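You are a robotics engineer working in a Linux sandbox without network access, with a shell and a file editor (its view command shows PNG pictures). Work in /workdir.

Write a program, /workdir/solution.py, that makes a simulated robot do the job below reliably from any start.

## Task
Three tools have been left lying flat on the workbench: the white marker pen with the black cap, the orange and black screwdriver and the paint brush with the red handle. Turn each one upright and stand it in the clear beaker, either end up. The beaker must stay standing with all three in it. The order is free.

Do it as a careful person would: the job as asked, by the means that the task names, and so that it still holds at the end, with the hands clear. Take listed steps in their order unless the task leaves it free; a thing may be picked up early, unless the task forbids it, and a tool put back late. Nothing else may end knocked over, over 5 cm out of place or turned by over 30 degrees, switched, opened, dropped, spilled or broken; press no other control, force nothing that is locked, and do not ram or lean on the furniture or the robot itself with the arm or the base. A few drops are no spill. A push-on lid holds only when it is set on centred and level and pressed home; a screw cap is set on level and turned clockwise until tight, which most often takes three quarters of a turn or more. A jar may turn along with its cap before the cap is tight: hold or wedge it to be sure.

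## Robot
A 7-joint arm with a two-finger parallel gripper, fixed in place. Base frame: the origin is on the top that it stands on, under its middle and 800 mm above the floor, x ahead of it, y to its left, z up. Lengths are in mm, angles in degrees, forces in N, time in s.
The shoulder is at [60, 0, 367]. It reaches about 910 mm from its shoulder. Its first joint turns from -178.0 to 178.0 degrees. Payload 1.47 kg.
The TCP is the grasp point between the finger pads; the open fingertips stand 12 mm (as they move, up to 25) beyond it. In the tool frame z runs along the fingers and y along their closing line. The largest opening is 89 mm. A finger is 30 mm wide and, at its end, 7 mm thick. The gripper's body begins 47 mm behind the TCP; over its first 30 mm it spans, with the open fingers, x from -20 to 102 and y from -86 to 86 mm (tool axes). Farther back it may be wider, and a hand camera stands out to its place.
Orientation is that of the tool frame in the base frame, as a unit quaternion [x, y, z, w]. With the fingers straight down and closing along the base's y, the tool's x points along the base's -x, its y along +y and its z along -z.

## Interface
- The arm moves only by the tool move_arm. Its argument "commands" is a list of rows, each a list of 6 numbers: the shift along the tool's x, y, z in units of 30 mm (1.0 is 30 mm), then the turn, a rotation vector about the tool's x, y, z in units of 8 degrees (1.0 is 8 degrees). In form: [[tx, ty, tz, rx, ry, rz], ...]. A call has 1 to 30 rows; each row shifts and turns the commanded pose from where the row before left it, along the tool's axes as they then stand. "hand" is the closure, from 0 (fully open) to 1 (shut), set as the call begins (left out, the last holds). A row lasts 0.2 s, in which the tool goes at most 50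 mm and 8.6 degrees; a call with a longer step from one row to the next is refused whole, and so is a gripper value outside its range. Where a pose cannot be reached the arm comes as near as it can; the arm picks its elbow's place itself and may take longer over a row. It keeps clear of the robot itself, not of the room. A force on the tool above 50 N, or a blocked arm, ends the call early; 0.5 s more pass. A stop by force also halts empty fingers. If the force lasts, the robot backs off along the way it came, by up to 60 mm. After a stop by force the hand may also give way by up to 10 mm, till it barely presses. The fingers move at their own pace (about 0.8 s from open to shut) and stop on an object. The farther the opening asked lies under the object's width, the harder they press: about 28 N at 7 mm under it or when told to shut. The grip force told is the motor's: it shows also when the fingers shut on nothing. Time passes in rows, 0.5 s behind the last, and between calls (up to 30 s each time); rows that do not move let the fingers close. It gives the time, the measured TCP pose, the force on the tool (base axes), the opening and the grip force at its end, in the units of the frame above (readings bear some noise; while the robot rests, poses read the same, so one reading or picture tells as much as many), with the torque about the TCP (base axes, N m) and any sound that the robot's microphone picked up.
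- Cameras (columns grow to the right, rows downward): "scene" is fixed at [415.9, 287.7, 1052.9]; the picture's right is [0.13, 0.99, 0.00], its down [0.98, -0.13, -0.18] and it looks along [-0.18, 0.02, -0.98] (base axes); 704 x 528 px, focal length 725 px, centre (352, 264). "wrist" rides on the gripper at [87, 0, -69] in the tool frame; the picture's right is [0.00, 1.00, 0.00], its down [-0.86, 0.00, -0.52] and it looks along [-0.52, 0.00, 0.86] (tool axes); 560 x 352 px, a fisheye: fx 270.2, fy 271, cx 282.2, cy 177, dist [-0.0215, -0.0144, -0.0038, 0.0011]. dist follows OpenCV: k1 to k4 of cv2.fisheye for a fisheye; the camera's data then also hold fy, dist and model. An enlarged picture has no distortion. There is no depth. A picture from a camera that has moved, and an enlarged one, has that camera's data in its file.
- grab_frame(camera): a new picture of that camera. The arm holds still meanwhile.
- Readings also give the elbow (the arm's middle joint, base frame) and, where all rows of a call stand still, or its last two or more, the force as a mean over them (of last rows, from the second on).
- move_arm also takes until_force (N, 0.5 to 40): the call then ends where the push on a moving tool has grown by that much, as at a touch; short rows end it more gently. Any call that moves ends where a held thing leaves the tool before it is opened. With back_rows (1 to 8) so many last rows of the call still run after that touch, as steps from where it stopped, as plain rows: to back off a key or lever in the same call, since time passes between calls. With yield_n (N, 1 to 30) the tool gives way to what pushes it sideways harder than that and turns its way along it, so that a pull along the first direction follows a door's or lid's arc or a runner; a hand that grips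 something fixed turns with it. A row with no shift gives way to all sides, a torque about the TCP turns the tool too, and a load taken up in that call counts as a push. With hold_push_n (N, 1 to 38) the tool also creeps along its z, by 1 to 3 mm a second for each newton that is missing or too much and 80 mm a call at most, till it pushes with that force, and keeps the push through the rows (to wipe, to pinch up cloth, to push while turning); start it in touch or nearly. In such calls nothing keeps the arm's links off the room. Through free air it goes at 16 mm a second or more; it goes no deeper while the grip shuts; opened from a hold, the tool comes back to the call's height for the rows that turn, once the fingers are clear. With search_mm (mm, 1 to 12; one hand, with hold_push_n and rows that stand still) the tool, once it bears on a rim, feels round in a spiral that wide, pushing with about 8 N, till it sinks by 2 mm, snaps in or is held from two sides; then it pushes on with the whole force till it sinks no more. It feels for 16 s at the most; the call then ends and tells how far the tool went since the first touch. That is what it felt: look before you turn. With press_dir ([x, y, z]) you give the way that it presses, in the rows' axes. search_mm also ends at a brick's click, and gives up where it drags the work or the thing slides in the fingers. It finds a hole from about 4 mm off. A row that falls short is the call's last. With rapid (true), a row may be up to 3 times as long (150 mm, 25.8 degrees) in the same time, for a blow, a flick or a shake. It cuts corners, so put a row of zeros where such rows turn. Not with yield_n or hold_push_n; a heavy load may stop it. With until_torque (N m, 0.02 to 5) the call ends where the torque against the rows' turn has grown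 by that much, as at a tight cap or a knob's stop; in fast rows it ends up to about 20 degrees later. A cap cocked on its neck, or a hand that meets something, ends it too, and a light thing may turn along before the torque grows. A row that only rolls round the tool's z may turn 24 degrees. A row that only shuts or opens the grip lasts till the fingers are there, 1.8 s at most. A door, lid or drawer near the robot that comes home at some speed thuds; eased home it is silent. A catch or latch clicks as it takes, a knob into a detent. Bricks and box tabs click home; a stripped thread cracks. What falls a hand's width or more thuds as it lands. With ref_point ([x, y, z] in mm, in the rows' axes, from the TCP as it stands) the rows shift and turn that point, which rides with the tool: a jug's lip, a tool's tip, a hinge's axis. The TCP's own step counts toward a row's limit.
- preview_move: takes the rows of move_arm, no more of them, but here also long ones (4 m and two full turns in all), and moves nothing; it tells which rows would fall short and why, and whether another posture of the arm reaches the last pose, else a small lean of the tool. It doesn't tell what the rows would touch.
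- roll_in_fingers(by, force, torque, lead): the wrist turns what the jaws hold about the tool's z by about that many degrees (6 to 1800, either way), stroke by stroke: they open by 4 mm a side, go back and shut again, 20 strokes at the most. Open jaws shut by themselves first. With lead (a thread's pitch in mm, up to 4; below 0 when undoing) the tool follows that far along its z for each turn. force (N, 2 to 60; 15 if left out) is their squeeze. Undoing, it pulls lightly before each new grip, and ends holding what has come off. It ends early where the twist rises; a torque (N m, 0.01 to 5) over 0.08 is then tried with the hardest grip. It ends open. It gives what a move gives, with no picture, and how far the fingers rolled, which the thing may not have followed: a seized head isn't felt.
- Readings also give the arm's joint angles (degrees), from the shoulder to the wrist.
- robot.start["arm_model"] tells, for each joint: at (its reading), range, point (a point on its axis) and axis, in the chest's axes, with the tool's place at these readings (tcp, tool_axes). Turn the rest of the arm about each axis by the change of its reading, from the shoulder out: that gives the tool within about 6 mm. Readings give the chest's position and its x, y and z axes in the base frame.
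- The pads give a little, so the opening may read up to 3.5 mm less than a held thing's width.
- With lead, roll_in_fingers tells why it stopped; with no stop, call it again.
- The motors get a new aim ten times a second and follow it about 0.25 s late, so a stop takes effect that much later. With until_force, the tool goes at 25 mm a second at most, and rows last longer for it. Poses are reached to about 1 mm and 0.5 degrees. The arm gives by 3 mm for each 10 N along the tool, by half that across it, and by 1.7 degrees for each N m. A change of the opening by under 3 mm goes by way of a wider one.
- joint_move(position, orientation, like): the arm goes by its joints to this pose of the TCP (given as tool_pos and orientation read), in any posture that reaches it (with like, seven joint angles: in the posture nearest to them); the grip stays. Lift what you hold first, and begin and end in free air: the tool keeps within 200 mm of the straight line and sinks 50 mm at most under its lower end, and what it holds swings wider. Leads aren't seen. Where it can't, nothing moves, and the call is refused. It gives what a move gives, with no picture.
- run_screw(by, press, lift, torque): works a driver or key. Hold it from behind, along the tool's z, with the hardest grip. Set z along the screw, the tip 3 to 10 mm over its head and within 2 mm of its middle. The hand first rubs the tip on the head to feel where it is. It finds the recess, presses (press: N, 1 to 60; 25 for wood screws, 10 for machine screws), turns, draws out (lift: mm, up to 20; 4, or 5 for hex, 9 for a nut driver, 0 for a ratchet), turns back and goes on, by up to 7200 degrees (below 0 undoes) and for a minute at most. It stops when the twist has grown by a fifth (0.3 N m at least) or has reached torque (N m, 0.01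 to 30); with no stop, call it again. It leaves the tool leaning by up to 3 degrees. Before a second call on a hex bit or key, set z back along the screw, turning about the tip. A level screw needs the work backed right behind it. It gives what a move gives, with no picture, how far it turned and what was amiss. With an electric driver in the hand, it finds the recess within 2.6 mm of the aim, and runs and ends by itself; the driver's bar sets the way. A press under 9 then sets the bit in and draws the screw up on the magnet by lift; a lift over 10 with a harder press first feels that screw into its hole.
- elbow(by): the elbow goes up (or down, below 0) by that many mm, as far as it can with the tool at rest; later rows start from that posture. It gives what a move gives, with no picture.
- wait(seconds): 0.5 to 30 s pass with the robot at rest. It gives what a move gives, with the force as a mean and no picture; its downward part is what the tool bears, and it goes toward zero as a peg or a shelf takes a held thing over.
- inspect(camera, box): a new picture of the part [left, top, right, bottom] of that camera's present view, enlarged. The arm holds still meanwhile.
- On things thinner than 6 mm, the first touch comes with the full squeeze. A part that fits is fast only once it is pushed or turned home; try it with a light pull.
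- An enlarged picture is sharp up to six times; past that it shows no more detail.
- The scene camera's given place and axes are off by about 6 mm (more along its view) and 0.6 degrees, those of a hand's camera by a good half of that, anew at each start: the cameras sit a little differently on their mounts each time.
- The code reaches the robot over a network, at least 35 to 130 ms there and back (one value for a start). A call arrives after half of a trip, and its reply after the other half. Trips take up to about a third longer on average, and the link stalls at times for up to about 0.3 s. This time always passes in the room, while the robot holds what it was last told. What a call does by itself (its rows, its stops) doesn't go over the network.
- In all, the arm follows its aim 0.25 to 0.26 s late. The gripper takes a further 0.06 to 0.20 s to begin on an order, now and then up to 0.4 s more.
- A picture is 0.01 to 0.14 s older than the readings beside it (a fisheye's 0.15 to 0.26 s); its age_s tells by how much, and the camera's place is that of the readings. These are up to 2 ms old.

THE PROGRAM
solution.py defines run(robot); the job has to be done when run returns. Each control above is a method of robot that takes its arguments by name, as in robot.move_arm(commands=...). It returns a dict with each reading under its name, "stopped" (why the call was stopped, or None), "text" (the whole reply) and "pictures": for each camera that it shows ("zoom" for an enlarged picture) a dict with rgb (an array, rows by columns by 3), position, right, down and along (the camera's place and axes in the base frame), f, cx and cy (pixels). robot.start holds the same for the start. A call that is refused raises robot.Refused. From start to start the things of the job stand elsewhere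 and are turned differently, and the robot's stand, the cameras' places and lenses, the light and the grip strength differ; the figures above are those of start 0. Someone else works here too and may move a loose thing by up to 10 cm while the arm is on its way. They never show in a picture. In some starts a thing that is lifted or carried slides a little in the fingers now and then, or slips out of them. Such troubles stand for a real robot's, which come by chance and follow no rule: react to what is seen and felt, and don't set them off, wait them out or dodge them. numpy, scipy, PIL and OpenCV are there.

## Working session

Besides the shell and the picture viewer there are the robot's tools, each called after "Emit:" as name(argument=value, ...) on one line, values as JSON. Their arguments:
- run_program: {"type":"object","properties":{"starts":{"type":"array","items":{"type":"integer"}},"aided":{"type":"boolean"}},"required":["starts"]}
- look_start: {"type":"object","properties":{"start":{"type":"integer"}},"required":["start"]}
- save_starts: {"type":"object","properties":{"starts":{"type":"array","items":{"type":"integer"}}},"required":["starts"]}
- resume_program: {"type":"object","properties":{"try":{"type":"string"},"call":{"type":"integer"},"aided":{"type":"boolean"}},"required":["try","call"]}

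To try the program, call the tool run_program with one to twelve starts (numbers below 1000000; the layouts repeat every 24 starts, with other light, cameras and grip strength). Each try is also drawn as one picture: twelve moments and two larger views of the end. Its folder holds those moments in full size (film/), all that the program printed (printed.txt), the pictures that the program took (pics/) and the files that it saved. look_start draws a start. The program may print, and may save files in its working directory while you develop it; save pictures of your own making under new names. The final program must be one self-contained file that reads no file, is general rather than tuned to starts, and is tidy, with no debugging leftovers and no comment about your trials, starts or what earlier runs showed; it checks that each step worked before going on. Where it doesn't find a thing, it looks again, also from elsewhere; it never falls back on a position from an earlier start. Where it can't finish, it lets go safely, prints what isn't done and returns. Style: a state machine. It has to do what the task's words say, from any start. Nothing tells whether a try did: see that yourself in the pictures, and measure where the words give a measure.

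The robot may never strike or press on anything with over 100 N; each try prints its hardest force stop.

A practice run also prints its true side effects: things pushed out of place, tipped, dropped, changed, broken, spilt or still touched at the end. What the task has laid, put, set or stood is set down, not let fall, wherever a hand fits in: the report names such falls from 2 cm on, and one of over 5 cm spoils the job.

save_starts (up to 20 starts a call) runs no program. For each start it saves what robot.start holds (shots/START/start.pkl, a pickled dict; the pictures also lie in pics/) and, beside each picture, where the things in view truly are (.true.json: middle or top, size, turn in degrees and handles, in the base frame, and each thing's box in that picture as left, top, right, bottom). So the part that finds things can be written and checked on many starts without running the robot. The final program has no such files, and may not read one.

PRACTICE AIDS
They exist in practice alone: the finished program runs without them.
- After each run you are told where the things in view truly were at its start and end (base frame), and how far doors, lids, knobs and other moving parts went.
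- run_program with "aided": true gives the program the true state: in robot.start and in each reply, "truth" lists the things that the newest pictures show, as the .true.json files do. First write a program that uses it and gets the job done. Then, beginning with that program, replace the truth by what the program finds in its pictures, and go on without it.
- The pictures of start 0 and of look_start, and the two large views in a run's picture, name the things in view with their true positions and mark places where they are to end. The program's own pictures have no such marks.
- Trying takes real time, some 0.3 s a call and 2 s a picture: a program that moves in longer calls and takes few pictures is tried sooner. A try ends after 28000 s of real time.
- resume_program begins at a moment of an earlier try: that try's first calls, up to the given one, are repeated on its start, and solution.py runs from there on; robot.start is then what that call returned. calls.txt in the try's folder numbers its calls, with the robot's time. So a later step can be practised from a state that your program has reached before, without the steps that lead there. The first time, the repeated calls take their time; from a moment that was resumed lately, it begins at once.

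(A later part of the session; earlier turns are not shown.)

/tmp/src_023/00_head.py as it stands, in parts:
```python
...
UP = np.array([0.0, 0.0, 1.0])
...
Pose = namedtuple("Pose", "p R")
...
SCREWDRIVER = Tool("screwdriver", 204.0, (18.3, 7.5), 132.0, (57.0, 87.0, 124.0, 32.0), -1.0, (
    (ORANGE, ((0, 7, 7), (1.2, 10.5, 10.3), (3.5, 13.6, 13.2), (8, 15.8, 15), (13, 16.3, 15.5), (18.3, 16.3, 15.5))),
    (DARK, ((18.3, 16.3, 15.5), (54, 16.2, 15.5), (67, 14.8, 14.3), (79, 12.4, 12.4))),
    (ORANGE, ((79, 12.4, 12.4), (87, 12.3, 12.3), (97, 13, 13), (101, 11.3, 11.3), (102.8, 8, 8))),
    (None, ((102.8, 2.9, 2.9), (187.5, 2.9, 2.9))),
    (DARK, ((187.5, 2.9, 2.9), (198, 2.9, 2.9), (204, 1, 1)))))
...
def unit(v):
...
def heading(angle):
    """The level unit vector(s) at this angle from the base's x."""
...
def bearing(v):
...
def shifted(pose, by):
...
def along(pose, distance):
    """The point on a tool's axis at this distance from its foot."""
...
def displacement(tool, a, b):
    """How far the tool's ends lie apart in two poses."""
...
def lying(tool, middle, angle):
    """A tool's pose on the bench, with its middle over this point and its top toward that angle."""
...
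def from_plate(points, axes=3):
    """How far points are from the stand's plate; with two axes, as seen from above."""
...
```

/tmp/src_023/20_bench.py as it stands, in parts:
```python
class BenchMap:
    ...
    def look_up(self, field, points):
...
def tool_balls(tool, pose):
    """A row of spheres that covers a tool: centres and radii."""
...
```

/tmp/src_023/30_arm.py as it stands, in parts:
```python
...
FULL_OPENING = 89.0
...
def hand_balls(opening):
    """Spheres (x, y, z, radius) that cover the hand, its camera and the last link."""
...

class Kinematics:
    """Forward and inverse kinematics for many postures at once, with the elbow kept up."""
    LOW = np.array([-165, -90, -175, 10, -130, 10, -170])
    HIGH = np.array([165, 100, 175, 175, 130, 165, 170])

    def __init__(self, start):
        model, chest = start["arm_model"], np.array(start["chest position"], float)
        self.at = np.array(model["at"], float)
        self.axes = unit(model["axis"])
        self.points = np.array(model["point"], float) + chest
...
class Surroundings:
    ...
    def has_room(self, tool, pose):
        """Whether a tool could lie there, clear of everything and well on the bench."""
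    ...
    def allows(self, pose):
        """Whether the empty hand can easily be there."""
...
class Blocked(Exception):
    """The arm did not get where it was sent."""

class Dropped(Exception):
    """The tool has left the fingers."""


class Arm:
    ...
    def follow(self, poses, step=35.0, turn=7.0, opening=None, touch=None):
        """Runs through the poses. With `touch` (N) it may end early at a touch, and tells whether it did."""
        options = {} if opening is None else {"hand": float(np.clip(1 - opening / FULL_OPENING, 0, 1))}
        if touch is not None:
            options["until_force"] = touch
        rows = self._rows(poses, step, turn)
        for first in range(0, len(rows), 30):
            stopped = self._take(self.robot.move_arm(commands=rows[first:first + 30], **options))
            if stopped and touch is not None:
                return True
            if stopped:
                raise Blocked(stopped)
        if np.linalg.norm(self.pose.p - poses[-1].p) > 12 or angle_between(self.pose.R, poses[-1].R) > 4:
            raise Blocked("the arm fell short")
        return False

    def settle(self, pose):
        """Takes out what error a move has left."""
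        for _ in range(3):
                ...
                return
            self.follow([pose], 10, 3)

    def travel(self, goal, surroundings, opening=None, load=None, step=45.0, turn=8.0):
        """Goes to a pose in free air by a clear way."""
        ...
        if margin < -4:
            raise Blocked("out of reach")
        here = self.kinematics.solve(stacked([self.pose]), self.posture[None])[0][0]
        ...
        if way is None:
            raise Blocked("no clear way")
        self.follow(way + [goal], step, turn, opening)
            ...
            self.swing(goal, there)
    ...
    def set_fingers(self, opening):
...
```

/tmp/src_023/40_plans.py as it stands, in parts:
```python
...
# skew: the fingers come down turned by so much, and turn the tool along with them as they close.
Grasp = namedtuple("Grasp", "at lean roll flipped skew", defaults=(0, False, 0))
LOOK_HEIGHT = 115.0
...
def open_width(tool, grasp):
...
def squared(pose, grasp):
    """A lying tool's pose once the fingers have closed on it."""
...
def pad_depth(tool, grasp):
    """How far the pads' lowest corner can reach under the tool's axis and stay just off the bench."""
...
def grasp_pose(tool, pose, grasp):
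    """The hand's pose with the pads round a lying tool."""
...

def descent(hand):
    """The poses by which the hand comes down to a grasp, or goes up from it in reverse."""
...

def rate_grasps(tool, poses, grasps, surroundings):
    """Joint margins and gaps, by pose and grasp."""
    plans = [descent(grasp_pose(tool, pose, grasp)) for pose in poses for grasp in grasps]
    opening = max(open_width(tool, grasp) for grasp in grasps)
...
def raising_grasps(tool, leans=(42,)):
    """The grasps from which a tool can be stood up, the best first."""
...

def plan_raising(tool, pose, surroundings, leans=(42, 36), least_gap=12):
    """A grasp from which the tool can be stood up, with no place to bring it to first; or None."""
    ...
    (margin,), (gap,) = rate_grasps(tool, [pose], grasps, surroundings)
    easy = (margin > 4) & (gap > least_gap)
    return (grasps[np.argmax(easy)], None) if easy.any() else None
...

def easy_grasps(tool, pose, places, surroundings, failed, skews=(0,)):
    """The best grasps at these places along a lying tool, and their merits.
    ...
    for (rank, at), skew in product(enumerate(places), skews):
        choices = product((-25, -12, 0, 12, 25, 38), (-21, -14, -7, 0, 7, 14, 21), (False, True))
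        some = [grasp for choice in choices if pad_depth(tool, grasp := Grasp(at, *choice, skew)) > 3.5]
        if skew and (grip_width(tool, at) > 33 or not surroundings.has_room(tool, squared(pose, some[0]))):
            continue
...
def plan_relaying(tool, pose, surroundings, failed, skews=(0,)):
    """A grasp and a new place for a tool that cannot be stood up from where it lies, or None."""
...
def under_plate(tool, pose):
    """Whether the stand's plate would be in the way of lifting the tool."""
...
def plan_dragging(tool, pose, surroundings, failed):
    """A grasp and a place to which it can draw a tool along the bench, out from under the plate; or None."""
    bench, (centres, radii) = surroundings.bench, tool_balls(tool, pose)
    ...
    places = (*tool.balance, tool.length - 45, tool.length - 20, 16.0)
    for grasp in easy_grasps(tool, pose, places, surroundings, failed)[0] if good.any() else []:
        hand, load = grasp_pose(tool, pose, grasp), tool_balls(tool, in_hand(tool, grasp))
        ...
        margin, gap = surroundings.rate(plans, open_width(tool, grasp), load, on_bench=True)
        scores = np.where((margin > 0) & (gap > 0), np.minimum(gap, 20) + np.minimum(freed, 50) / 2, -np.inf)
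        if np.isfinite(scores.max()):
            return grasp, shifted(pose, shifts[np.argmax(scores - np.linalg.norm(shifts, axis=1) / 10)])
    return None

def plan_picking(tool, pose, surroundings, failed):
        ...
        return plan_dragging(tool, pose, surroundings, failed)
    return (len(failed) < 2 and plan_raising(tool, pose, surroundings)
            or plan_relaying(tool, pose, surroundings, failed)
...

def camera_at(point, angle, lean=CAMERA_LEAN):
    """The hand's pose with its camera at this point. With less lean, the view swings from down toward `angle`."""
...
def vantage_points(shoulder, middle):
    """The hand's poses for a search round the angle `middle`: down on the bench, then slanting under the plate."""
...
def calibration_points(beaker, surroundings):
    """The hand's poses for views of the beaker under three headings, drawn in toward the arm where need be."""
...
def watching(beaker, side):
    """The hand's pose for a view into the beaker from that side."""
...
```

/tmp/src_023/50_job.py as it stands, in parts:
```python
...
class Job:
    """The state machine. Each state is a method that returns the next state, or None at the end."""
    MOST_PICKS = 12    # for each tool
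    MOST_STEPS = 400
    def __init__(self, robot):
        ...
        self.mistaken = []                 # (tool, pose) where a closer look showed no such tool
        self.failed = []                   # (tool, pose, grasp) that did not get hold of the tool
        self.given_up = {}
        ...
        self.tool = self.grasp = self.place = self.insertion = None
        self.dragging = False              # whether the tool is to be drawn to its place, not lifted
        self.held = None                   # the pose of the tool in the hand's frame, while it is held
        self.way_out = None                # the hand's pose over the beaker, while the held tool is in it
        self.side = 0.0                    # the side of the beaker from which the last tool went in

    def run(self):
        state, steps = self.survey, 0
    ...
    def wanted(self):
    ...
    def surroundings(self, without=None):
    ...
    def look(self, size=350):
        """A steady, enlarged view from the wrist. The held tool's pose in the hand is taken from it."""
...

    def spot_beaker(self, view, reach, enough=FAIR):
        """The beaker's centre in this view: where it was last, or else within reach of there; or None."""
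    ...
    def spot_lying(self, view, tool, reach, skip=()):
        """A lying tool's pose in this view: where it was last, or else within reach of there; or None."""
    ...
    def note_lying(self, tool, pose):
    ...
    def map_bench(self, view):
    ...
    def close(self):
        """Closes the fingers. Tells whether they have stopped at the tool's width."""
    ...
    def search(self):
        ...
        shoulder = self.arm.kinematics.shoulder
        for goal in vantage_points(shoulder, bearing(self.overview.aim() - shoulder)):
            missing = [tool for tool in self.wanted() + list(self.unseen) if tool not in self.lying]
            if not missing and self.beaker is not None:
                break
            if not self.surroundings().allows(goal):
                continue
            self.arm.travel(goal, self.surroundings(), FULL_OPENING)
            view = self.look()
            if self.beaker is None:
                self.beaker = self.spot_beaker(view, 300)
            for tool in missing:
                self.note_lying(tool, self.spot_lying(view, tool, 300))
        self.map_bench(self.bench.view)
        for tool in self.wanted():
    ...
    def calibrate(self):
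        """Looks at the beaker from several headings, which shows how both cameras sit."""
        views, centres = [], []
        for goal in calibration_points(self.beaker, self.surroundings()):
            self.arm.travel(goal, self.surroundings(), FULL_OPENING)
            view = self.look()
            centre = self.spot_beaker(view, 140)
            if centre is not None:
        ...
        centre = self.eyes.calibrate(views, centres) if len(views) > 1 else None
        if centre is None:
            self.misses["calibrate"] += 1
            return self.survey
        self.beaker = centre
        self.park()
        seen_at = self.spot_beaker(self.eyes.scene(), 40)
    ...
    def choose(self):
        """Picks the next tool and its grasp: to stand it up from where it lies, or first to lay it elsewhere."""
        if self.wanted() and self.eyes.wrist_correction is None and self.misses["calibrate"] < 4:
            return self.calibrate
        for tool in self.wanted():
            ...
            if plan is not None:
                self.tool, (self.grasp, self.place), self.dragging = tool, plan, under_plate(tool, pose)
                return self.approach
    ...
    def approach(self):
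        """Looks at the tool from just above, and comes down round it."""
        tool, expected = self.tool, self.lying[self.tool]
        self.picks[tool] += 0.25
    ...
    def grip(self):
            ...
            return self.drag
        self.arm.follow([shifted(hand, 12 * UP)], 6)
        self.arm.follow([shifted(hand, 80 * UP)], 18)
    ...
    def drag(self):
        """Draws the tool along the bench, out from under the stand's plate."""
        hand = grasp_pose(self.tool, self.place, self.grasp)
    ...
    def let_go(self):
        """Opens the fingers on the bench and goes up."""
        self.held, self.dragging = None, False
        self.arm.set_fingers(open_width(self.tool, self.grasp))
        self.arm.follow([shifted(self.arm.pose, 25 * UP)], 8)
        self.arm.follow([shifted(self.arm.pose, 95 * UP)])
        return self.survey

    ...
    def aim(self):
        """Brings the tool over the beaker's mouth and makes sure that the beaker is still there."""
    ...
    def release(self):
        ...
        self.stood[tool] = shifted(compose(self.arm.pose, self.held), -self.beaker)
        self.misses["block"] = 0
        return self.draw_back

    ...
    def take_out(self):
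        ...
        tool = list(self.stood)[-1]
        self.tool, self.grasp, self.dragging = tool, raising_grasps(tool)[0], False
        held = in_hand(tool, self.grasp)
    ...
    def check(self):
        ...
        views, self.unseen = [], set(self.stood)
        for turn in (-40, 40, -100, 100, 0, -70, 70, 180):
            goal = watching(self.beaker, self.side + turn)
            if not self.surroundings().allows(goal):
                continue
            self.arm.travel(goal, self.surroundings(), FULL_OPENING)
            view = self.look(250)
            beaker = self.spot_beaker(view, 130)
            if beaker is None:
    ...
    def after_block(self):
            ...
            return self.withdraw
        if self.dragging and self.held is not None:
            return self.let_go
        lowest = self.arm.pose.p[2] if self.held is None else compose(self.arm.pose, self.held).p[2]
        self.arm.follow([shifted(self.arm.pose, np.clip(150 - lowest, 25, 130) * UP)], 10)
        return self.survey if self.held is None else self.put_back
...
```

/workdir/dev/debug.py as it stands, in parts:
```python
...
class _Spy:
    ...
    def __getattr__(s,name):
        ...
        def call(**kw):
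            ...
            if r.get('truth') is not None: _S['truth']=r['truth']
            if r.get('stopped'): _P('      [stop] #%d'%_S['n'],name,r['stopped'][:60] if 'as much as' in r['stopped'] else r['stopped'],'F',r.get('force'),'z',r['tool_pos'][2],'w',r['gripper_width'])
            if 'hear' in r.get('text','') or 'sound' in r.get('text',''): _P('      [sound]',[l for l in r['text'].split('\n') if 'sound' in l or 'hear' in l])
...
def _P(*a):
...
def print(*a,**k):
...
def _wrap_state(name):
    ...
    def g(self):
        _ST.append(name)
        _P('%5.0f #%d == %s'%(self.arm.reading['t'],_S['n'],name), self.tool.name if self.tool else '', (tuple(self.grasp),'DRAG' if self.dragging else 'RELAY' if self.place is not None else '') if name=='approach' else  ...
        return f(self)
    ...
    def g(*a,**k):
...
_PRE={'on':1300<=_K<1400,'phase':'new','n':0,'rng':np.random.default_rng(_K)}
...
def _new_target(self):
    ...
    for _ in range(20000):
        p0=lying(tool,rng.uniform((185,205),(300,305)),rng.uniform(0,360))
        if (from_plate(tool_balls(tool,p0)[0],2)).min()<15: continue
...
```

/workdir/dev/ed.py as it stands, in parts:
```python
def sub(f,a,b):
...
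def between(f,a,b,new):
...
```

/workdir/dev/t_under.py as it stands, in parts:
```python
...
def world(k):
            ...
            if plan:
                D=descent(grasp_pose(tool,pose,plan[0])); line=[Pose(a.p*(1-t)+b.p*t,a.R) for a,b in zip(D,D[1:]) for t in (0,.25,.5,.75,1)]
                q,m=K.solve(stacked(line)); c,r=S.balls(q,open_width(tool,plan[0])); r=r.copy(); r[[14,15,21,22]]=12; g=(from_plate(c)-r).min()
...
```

```bash
cd /workdir; python - <<'E'
exec(open('dev/ed.py').read())
f='src/40_plans.py'
between(f,'def descent(hand):','def rate_grasps','''def way_up(hand, opening):
    """The hand's shift for each mm that it rises: aslant, across the closing line, where the plate is in the way."""
    balls, slants = hand_balls(opening), np.array([0, 0.4, -0.4, 0.8, -0.8, 1.3, -1.3])
    ways = UP + np.outer(slants, unit(np.cross(hand.R[:, 1], UP)))
    centres = hand.p + balls[:, :3] @ hand.R.T + np.multiply.outer([15, 30, 50, 70, 100], ways)[:, :, None]
    gaps = (from_plate(centres) - balls[:, 3]).min((0, 2))
    return ways[np.argmax(np.minimum(gaps, 14) - 3 * np.abs(slants))]


def descent(tool, pose, grasp):
    """The poses by which the hand comes down to a grasp."""
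    hand = grasp_pose(tool, pose, grasp)
    way = way_up(hand, open_width(tool, grasp))
    return [shifted(hand, height * way) for height in (LOOK_HEIGHT, 70, 30, 0)]


''')
sub(f,"plans = [descent(grasp_pose(tool, pose, grasp)) for pose","plans = [descent(tool, pose, grasp) for pose")
E
sed -i 's/D=descent(grasp_pose(tool,pose,plan\[0\]))/D=descent(tool,pose,plan[0])/' dev/t_under.py
export OMP_NUM_THREADS=1 OPENBLAS_NUM_THREADS=1; time (python dev/t_under.py 25 1 0 > /tmp/u0.txt & python dev/t_under.py 25 1 1 > /tmp/u1.txt; wait); tail -n 1 /tmp/u0.txt /tmp/u1.txt
```

```text
==> /tmp/u0.txt <==
[('far', 133), (('near', 'doubt'), 4), (('near', 'likely'), 2), (('near', 'none'), 1), (('near', 'safe'), 56), (('under', 'doubt'), 4), (('under', 'likely'), 4), (('under', 'none'), 10), (('under', 'safe'), 86)]

==> /tmp/u1.txt <==
[('far', 163), (('near', 'safe'), 79), (('under', 'safe'), 58)]
real	2m8.191s
user	4m7.965s
sys	0m1.673s
```

View /workdir/dev/t0.png

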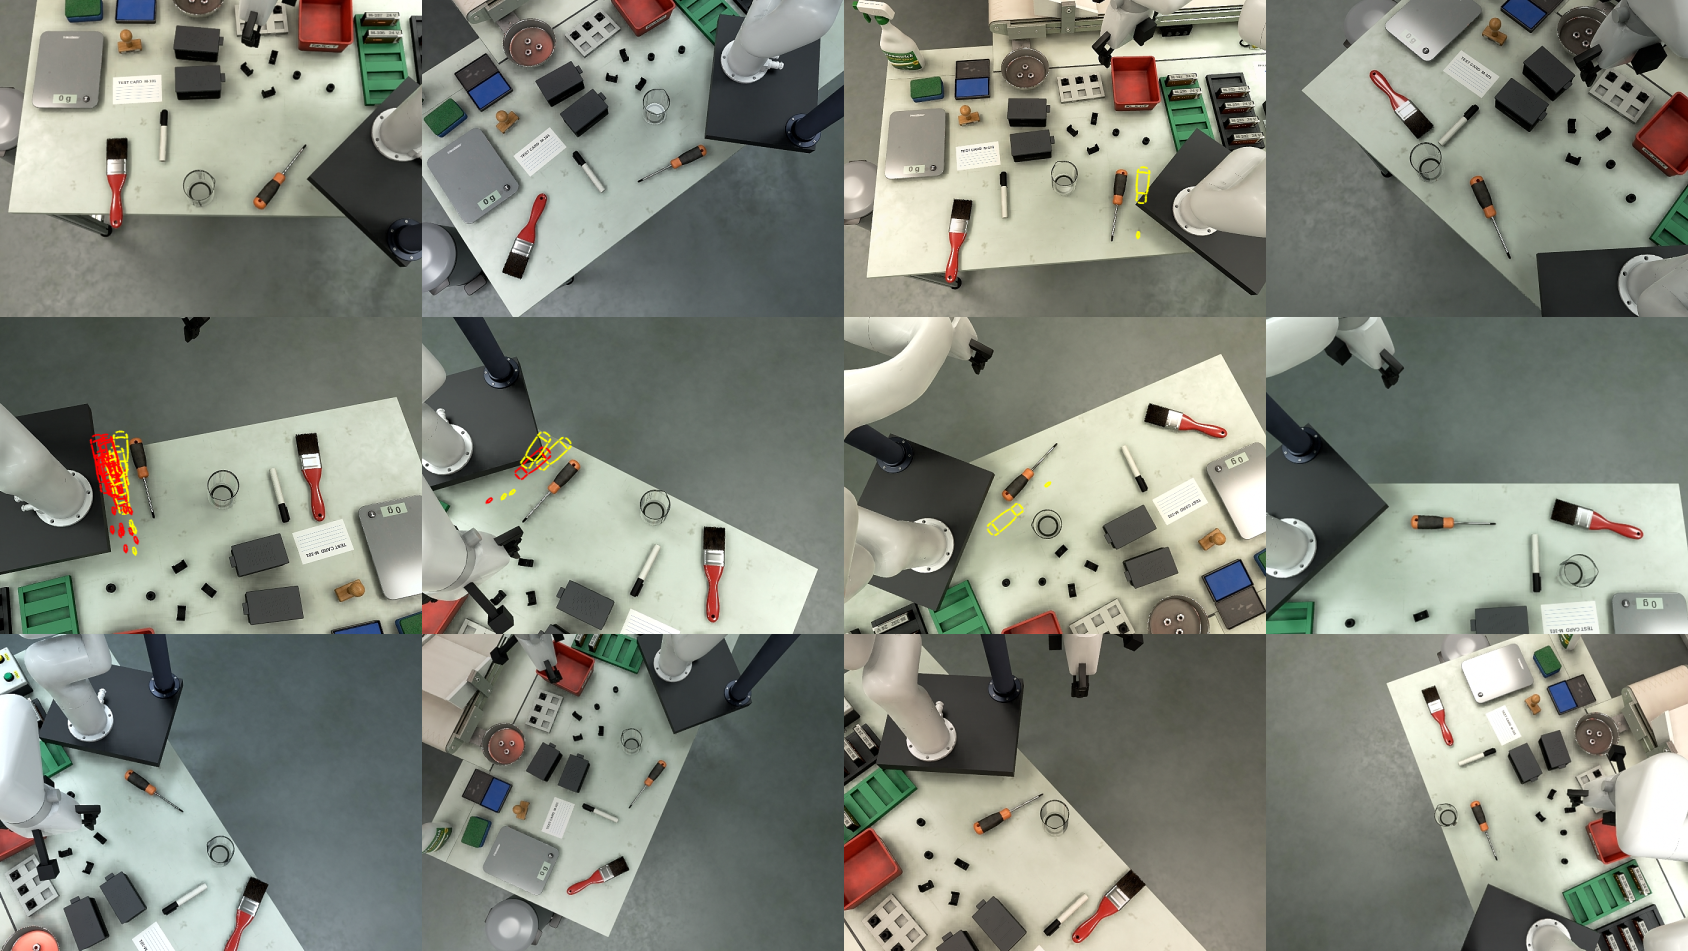

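```bash
cd /workdir; cat > dev/t_bad.py <<'E'
import sys; sys.argv=sys.argv[:1]+sys.argv[1:]
__name__='x'; exec(open('/workdir/dev/t_under.py').read())
bad=pickle.load(open('dev/bad0.pkl','rb')); W={}; tool=SCREWDRIVER
for k,pose,res in bad:
    pose=Pose(*pose); W[k]=W.get(k) or world(k); v,M,S=W[k]
    best={}
    for name,leans,skews in (('now',(-25,-12,0,12,25,38),(0,)),('lean',(50,60),(0,)),('skew35',(12,25,38),(-35,-20,20,35)),('skew35+lean',(50,),(-35,-20,20,35)),('skew55',(25,38,50),(-55,55))):
        G=[g for at in (57,87,124,32,159,184,16) for l in leans for r in (-21,-14,-7,0,7,14,21) for f in (0,1) for s in skews if pad_depth(tool,g:=Grasp(at,l,r,f,s))>3.5 and open_width(tool,g)<88]
        sc=[]
        for at in set(g.at for g in G):
          for s in skews:
            some=[g for g in G if g.at==at and g.skew==s]
            if not some or s and not S.has_room(tool,squared(pose,some[0])): continue
            (m,),(gp,)=rate_grasps(tool,[pose],some,S); sc+=[(round(b),round(a),tuple(g)) for a,b,g in zip(m,gp,some) if a>-2]
        best[name]=max(sc,default=None)
    print(k,res,along(pose,102)[:2].round(),bearing(pose.R[:,0]).round(),*[f'{n}:{b and b[0]}{b and b[2] if n in ("skew35","skew55") else ""}' for n,b in best.items()],flush=True)
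E
time python dev/t_bad.py
```

```text
4 doubt [  99. -122.] 32.0 now:8 lean:14 skew35:18(184, 38, 7, 0, -20) skew35+lean:26 skew55:-15(159, 50, 7, 1, 55)
8 none [165. -26.] -94.0 now:-12 lean:1 skew35:-5(124, 38, -14, 1, -35) skew35+lean:0 skew55:NoneNone
8 none [149.  26.] -85.0 now:-20 lean:-20 skew35:-20(16, 25, -14, 1, 20) skew35+lean:-19 skew55:NoneNone
8 none [135.  24.] -90.0 now:-20 lean:-28 skew35:-20(32, 25, -14, 1, 20) skew35+lean:-20 skew55:NoneNone
8 doubt [176.  29.] -87.0 now:-2 lean:-6 skew35:9(124, 38, -14, 0, 35) skew35+lean:14 skew55:10(159, 38, -7, 1, -55)
8 none [152.  12.] -90.0 now:-20 lean:-20 skew35:-20(124, 38, -14, 1, -35) skew35+lean:-16 skew55:NoneNone
8 doubt [179.  67.] -96.0 now:1 lean:-2 skew35:4(16, 38, -14, 0, 35) skew35+lean:7 skew55:NoneNone
8 doubt [172. -36.] -86.0 now:3 lean:7 skew35:-3(124, 38, -14, 1, -35) skew35+lean:1 skew55:-2(159, 25, -7, 1, -55)
8 none [166. -13.] -77.0 now:-4 lean:3 skew35:-12(124, 38, -14, 1, -35) skew35+lean:-9 skew55:NoneNone
8 none [151.  16.] -86.0 now:-20 lean:-20 skew35:-20(124, 38, -14, 1, -35) skew35+lean:-19 skew55:NoneNone
8 none [159.   9.] -78.0 now:-12 lean:-7 skew35:-19(124, 38, -14, 1, -35) skew35+lean:-16 skew55:NoneNone
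8 none [160.  66.] -83.0 now:-16 lean:-16 skew35:-3(124, 38, -14, 0, 35) skew35+lean:4 skew55:NoneNone
8 doubt [172.  13.] -81.0 now:-2 lean:-3 skew35:1(124, 38, -14, 0, 20) skew35+lean:5 skew55:2(124, 38, -7, 1, -55)
8 none [138.  69.] -86.0 now:-20 lean:-14 skew35:-20(32, 12, -14, 1, 20) skew35+lean:-20 skew55:NoneNone
8 none [165.  59.] -79.0 now:-6 lean:-4 skew35:8(124, 38, -14, 0, 35) skew35+lean:14 skew55:8(159, 50, -7, 1, -55)
10 doubt [136. 189.] -63.0 now:21 lean:24 skew35:25(16, 38, -14, 1, -20) skew35+lean:30 skew55:14(124, 50, -7, 0, 55)
10 none [143. 130.] -65.0 now:-8 lean:11 skew35:-9(124, 38, -14, 0, 20) skew35+lean:-3 skew55:-14(159, 50, -7, 1, -55)
10 doubt [122. 153.] -49.0 now:-2 lean:2 skew35:-20(16, 25, -14, 1, 20) skew35+lean:-20 skew55:-20(159, 38, -7, 1, -55)
12 doubt [221. 167.] 61.0 now:36 lean:41 skew35:39(184, 38, 0, 0, 20) skew35+lean:40 skew55:10(184, 25, 0, 1, -55)
real	0m32.058s
user	0m31.929s
sys	0m0.284s
```

```bash
cd /workdir; python - <<'E'
exec(open('dev/ed.py').read())
f='src/30_arm.py'
sub(f,'''class Kinematics:
''','''def way_up(hand, opening):
    """The hand's shift for each mm that it rises: aslant, across the closing line, where the plate is in the way."""
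    balls, slants = hand_balls(opening), np.array([0, 0.4, -0.4, 0.8, -0.8, 1.3, -1.3])
    ways = UP + np.outer(slants, unit(np.cross(hand.R[:, 1], UP)))
    centres = hand.p + balls[:, :3] @ hand.R.T + np.multiply.outer([15, 30, 50, 70, 100], ways)[:, :, None]
    gaps = (from_plate(centres) - balls[:, 3]).min((0, 2))
    return ways[np.argmax(np.minimum(gaps, 14) - 3 * np.abs(slants))]


class Kinematics:
''')
sub(f,'''class Dropped(Exception):''','''class OutOfReach(Blocked):
    """The arm cannot get there, though it has touched nothing."""


class Dropped(Exception):''')
sub(f,'raise Blocked("the arm fell short")','raise OutOfReach("the arm fell short")')
sub(f,'raise Blocked("out of reach")','raise OutOfReach("the joints do not allow that pose")')
sub(f,'raise Blocked("no clear way")','raise OutOfReach("there is no clear way")')
sub(f,'''    def settle(self, pose):''','''    def rise(self, height, step=35.0):
        self.follow([shifted(self.pose, height * way_up(self.pose, self.opening))], step)

    def settle(self, pose):''')

f='src/40_plans.py'
sub(f,'''Grasp = namedtuple("Grasp", "at lean roll flipped skew", defaults=(0, False, 0))''','''# drag: the tool is to be drawn along the bench, not lifted.
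Grasp = namedtuple("Grasp", "at lean roll flipped skew drag", defaults=(0, False, 0, False))''')
between(f,'def way_up(','def descent','')
sub(f,"way = way_up(hand, open_width(tool, grasp))","way = way_up(hand, open_width(tool, grasp)) if grasp.drag else UP")
sub(f,'''def plan_raising(tool, pose, surroundings, leans=(42, 36), least_gap=12):''','''def plan_raising(tool, pose, surroundings, failed, leans=(42, 36), least_gap=12):''')
sub(f,"easy = (margin > 4) & (gap > least_gap)","easy = (margin > 4) & (gap > least_gap) & [grasp not in failed for grasp in grasps]")
sub(f,"def easy_grasps(tool, pose, places, surroundings, failed, skews=(0,)):","def easy_grasps(tool, pose, places, surroundings, failed, skews=(0,), drag=False):")
sub(f,'''        choices = product((-25, -12, 0, 12, 25, 38), (-21, -14, -7, 0, 7, 14, 21), (False, True))
        some = [grasp for choice in choices if pad_depth(tool, grasp := Grasp(at, *choice, skew)) > 3.5]
''','''        choices = product((-25, -12, 0, 12, 25, 38, 50), (-21, -14, -7, 0, 7, 14, 21), (False, True))
        some = [Grasp(at, *choice, skew, drag) for choice in choices]
        some = [grasp for grasp in some if pad_depth(tool, grasp) > 3.5 and grasp not in failed]
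''')
sub(f,'''    """A grasp and a place to which it can draw a tool along the bench, out from under the plate; or None."""''','''    """A grasp and a place, clear of the plate and in easy reach, to which it can draw a tool; or None."""''')
sub(f,"easy_grasps(tool, pose, places, surroundings, failed)[0] if good.any() else []:","easy_grasps(tool, pose, places, surroundings, failed, drag=True)[0] if good.any() else []:")
sub(f,'''        scores = np.where((margin > 0) & (gap > 0), np.minimum(gap, 20) + np.minimum(freed, 50) / 2, -np.inf)
        if np.isfinite(scores.max()):
            return grasp, shifted(pose, shifts[np.argmax(scores - np.linalg.norm(shifts, axis=1) / 10)])
''','''        reach = np.linalg.norm(hand.p + shifts - surroundings.kinematics.shoulder, axis=1)
        cost = np.linalg.norm(shifts, axis=1) / 10 + np.maximum(reach - 620, 0) / 4
        scores = np.where((margin > 0) & (gap > 0), np.minimum(gap, 20) + np.minimum(freed, 50) / 2 - cost, -np.inf)
        if np.isfinite(scores.max()):
            return grasp, shifted(pose, shifts[np.argmax(scores)])
''')
between(f,'    return (len(failed) < 2 and plan_raising','def camera_at','''    return (len(failed) < 2 and plan_raising(tool, pose, surroundings, failed)
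            or plan_relaying(tool, pose, surroundings, failed)
            or plan_raising(tool, pose, surroundings, failed, (42, 36, 30), 0)
            or plan_relaying(tool, pose, surroundings, failed, (-35, -25, -15, 15, 25, 35))
            or plan_dragging(tool, pose, surroundings, failed))


''')

f='src/50_job.py'
sub(f,"MOST_PICKS = 12 ","MOST_PICKS = 16 ")
sub(f,"# (tool, pose, grasp) that did not get hold of the tool","# (tool, pose, grasp) that have been begun but have not got hold")
sub(f,"        self.dragging = False              # whether the tool is to be drawn to its place, not lifted\n","")
sub(f,'''    def spot_beaker(self, view''','''    def views_from(self, goals, size=350):
        """Goes to each of these poses that the empty hand can get to, and looks from there."""
        for goal in goals:
            around = self.surroundings()
            if around.allows(goal):
                try:
                    self.arm.travel(goal, around, FULL_OPENING)
                except OutOfReach:
                    continue
                yield self.look(size)

    def spot_beaker(self, view''')
between(f,'        for goal in vantage_points(','        self.map_bench(self.bench.view)','''        missing = [tool for tool in self.wanted() + list(self.unseen) if tool not in self.lying]
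        for view in self.views_from(vantage_points(shoulder, bearing(self.overview.aim() - shoulder))):
            if self.beaker is None:
                self.beaker = self.spot_beaker(view, 300)
            for tool in missing:
                self.note_lying(tool, self.spot_lying(view, tool, 300))
            missing = [tool for tool in missing if tool not in self.lying]
            if not missing and self.beaker is not None:
                break
''')
sub(f,'''        views, centres = [], []
        for goal in calibration_points(self.beaker, self.surroundings()):
            self.arm.travel(goal, self.surroundings(), FULL_OPENING)
            view = self.look()
''','''        self.misses["calibrate"] += 1
        views, centres = [], []
        for view in self.views_from(calibration_points(self.beaker, self.surroundings())):
''')
sub(f,'''        if centre is None:
            self.misses["calibrate"] += 1
            return self.survey
''','''        if centre is None:
            return self.survey
''')
sub(f,'''first to lay it elsewhere."""
''','''first to lay it elsewhere."""
        self.misses["block"] = 0
''')
sub(f,"self.tool, (self.grasp, self.place), self.dragging = tool, plan, under_plate(tool, pose)","self.tool, (self.grasp, self.place) = tool, plan")
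between(f,'        tool, expected = self.tool, self.lying[self.tool]','        self.arm.follow([shifted(hand, 12 * UP)], 6)','''        tool, grasp, expected = self.tool, self.grasp, self.lying[self.tool]
        self.picks[tool] += 1
        self.failed.append((tool, expected, grasp))
        self.arm.travel(descent(tool, expected, grasp)[0], self.surroundings(), open_width(tool, grasp))
        pose = self.spot_lying(self.look(), tool, 130)
        if pose is None:
            self.mistaken.append((tool, self.lying.pop(tool)))
            return self.survey
        self.lying[tool] = pose
        if displacement(tool, expected, pose) > 9 or under_plate(tool, pose) and not grasp.drag:
            return self.choose
        _, halfway, _, hand = descent(tool, pose, grasp)
        self.arm.follow([halfway])
        touched = self.arm.follow([shifted(hand, 2 * UP)], 5, touch=6)
        if not touched:
            self.lying[tool] = self.spot_lying(self.look(), tool, 110) or pose
        if touched or displacement(tool, pose, self.lying[tool]) > 6:
            self.arm.rise(LOOK_HEIGHT)
            return self.survey
        return self.grip

    def grip(self):
        """Closes the fingers, makes sure of the tool's width and lifts it."""
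        tool, grasp, pose = self.tool, self.grasp, self.lying[self.tool]
        hand, self.picked_from[tool] = grasp_pose(tool, pose, grasp), pose
        self.arm.settle(hand)
        if not self.close():
            return self.let_go
        del self.lying[tool], self.failed[-1]
        if grasp.drag:
            return self.drag
''')
sub(f,'''"""Draws the tool along the bench, out from under the stand's plate."""''','''"""Draws the tool along the bench to where it can be lifted."""''')
sub(f,'''        self.held, self.dragging = None, False
        self.arm.set_fingers(open_width(self.tool, self.grasp))
        self.arm.follow([shifted(self.arm.pose, 25 * UP)], 8)
        self.arm.follow([shifted(self.arm.pose, 95 * UP)])
''','''        self.held = None
        self.arm.set_fingers(open_width(self.tool, self.grasp))
        self.arm.rise(25, 8)
        self.arm.rise(95)
''')
sub(f,'''        self.misses["block"] = 0
        return self.draw_back''','''        return self.draw_back''')
sub(f,"self.tool, self.grasp, self.dragging = tool, raising_grasps(tool)[0], False","self.tool, self.grasp = tool, raising_grasps(tool)[0]")
sub(f,'''        for turn in (-40, 40, -100, 100, 0, -70, 70, 180):
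            goal = watching(self.beaker, self.side + turn)
            if not self.surroundings().allows(goal):
                continue
            self.arm.travel(goal, self.surroundings(), FULL_OPENING)
            view = self.look(250)
''','''        goals = (watching(self.beaker, self.side + turn) for turn in (-40, 40, -100, 100, 0, -70, 70, 180))
        for view in self.views_from(goals, 250):
''')
sub(f,"if self.dragging and self.held is not None:","if self.held is not None and self.grasp.drag:")
sub(f,"self.arm.follow([shifted(self.arm.pose, np.clip(150 - lowest, 25, 130) * UP)], 10)","self.arm.rise(np.clip(150 - lowest, 25, 130), 10)")
E
grep -n "dragging" src/*.py dev/debug.py | cut -c1-160; awk 'length>120{print FILENAME": "FNR}' src/*.py
export OMP_NUM_THREADS=1 OPENBLAS_NUM_THREADS=1; time (python dev/t_under.py 25 1 0 > /tmp/u0.txt & python dev/t_under.py 25 1 1 > /tmp/u1.txt; wait); tail -n 1 /tmp/u0.txt /tmp/u1.txt
```

```text
src/40_plans.py:152:def plan_dragging(tool, pose, surroundings, failed):
src/40_plans.py:176:        return plan_dragging(tool, pose, surroundings, failed)
src/40_plans.py:181:            or plan_dragging(tool, pose, surroundings, failed))
dev/debug.py:51:        _P('%5.0f #%d == %s'%(self.arm.reading['t'],_S['n'],name), self.tool.name if self.tool else '', (tuple(self.grasp),'DRAG' if self.draggi
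dev/debug.py:119:        plan=plan_dragging(tool,pose,S,[])
dev/debug.py:139:        self.grasp,self.place,self.dragging=grasp,_PRE['target'],True; _PRE['phase']='push'; return self.approach
dev/debug.py:143:    self.grasp,self.place,self.dragging=gs[ok[0]],place,False; _PRE['phase']='bring'
==> /tmp/u0.txt <==
[('far', 133), (('near', 'doubt'), 5), (('near', 'likely'), 2), (('near', 'safe'), 56), (('under', 'doubt'), 3), (('under', 'likely'), 5), (('under', 'none'), 8), (('under', 'safe'), 88)]

==> /tmp/u1.txt <==
[('far', 163), (('near', 'safe'), 79), (('under', 'safe'), 58)]
real	1m38.790s
user	3m10.115s
sys	0m1.192s
```

```bash
cd /workdir; python - <<'E'
exec(open('dev/ed.py').read())
f='src/50_job.py'
sub(f,'''first to lay it elsewhere."""
        self.misses["block"] = 0
''','''first to lay it elsewhere."""
''')
sub(f,'''        self.picks[tool] += 1
''','''        self.picks[tool] += 1
        self.misses["block"] = 0
''')
f='dev/debug.py'
sub(f,"'DRAG' if self.dragging else","'DRAG' if self.grasp.drag else")
sub(f,"self.grasp,self.place,self.dragging=grasp,_PRE['target'],True;","self.grasp,self.place=grasp,_PRE['target'];")
sub(f,"self.grasp,self.place,self.dragging=gs[ok[0]],place,False;","self.grasp,self.place=gs[ok[0]],place;")
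between(f,"        p0=lying(tool,rng.uniform((185,205)","        plan=plan_dragging(tool,pose,S,[])",'''        p0=_PRE.setdefault('p0',self.lying[tool])
        pose=lying(tool,along(p0,102)+rng.uniform(50,100)*heading(rng.uniform(0,360)),bearing(p0.R[:,0])+rng.uniform(-10,10)); c,r=tool_balls(tool,pose)
        n=(from_plate(c,2)-r<8).sum()
        if n<(6 if _<3000 else 2) or (np.linalg.norm((c-self.beaker)[:,:2],axis=1)-r-33).min()<0: continue
        if M.look_up(M.inland,c[1:8]).min()<-15 or np.linalg.norm(c[:,:2],axis=1).min()<105 or (M.look_up(M.to_clutter,c)-r).min()<5: continue
''')
sub(f,"            if r.get('stopped'): _P(","            if 'out of reach, approached as far as the arm can' in r: _P('      [short]',r['out of reach, approached as far as the arm can'][:110])\n            if r.get('stopped'): _P(")
E
sh dev/mk.sh
```

```text
(no output)
```

Emit:
resume_program(try="025_start144004", call=33, aided=true)

```text
start 144004: the program ran to its end; ended at 364 s after 183 calls; force stops 0; side effects: none; picture: runs/029_start144004/film.png
truly, at the start (base frame, mm): marker pen middle [340.0, -424.0, 8.0], turned 135.0 degrees; lab beaker middle [199.0, -324.0, 48.0], turned 74.0 degrees; cross screwdriver middle [152.0, -169.0, 15.0], turned 30.0 degrees; grease brush middle [508.0, -441.0, 8.0], turned -143.0 degrees; housing lid middle [176.0, -459.0, 56.0], turned 138.0 degrees; module housing middle [180.0, -463.0, 26.0], turned 138.0 degrees; housing lid middle [103.0, -540.0, 56.0], turned 130.0 degrees; mounting clip middle [64.0, -325.0, 10.0], turned 155.0 degrees; clip jaw middle [51.0, -319.0, 13.0], turned to -0.0 degrees (shut 0.0, open 20.0); clip jaw middle [58.0, -396.0, 13.0], turned to -0.0 degrees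 (shut 0.0, open 20.0); marker cap middle [304.0, -462.0, 8.0], turned 135.0 degrees; mounting clip middle [57.0, -410.0, 10.0], turned 85.0 degrees; module housing middle [106.0, -544.0, 26.0], turned 130.0 degrees; mounting clip middle [-18.0, -385.0, 10.0], turned -150.0 degrees; clip jaw middle [-30.0, -392.0, 13.0], turned to -0.0 degrees (shut 0.0, open 20.0); spacer middle [-25.0, -308.0, 8.0], turned 175.0 degrees
truly, at the end (base frame, mm): marker pen middle [197.0, -301.0, 79.0], turned -138.0 degrees; lab beaker middle [199.0, -325.0, 48.0], turned 73.0 degrees; cross screwdriver middle [190.0, -324.0, 105.0], turned -16.0 degrees; grease brush middle [212.0, -334.0, 114.0], turned 153.0 degrees; clip jaw middle [51.0, -319.0, 13.0], turned to -0.0 degrees (shut 0.0, open 20.0); clip jaw middle [58.0, -396.0, 13.0], turned to -0.0 degrees (shut 0.0, open 20.0); clip jaw middle [-30.0, -392.0, 13.0], turned to -0.0 degrees (shut 0.0, open 20.0); mounting clip middle [-18.0, -385.0, 10.0], turned -150.0 degrees; housing lid middle [176.0, -459.0, 56.0], turned 138.0 degrees; mounting clip middle [64.0, -325.0, 10.0], turned 155.0 degrees; spacer middle [-25.0, -308.0, 8.0], turned 175.0 degrees; mounting clip middle [57.0, -410.0, 10.0], turned 85.0 degrees; housing lid middle [103.0, -540.0, 56.0], turned 130.0 degrees; spacer middle [-60.0, -223.0, 8.0], turned 135.0 degrees; marker cap middle [207.0, -305.0, 27.0], turned -138.0 degrees; spacer tray middle [-78.0, -488.0, 7.0], turned 139.0 degrees
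truly, parts that move: clip jaw turns from 0 (shut) to 20 (open) degrees: -0 at the start, -0 to -0 on the way, -0 at the end; clip jaw turns from 0 (shut) to 20 (open) degrees: -0 at the start, -0 to -0 on the way, -0 at the end; clip jaw turns from 0 (shut) to 20 (open) degrees: -0 at the start, -0 to -0 on the way, -0 at the end; parts scale tare button slides from 0 (shut) to 2 (open) mm: -0 at the start, -0 to -0 on the way, -0 at the end; clip jaw turns from 0 (shut) to 20 (open) degrees: -0 at the start, -0 to -0 on the way, -0 at the end
The marker pen has slipped out of the fingers.
{'survey': 7, 'choose': 7, 'calibrate': 1, 'approach': 5, 'grip': 5, 'drag': 1, 'let_go': 1, 'carry': 3, 'aim': 3, 'insert': 3, 'release': 3, 'draw_back': 3, 'check': 4, 'after_drop': 1, 'after_block': 1, 'finish': 1, 'report': 1} 183 calls
```

```bash
cd /workdir; ls; wc -l src/*.py; cat dev/mk.sh; ls runs | tail -5
```

```text
dev
pics
runs
shots
solution.py
src
start0
  156 src/00_head.py
  375 src/10_vision.py
   43 src/15_eyes.py
   65 src/20_bench.py
  304 src/30_arm.py
  214 src/40_plans.py
  125 src/45_beaker.py
  498 src/50_job.py
 1780 total
cd /workdir; cat src/*.py dev/debug.py > solution.py; python -c "import solution"
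025_start96008
026_start144004
027_start144004
028_start144004
029_start144004
```

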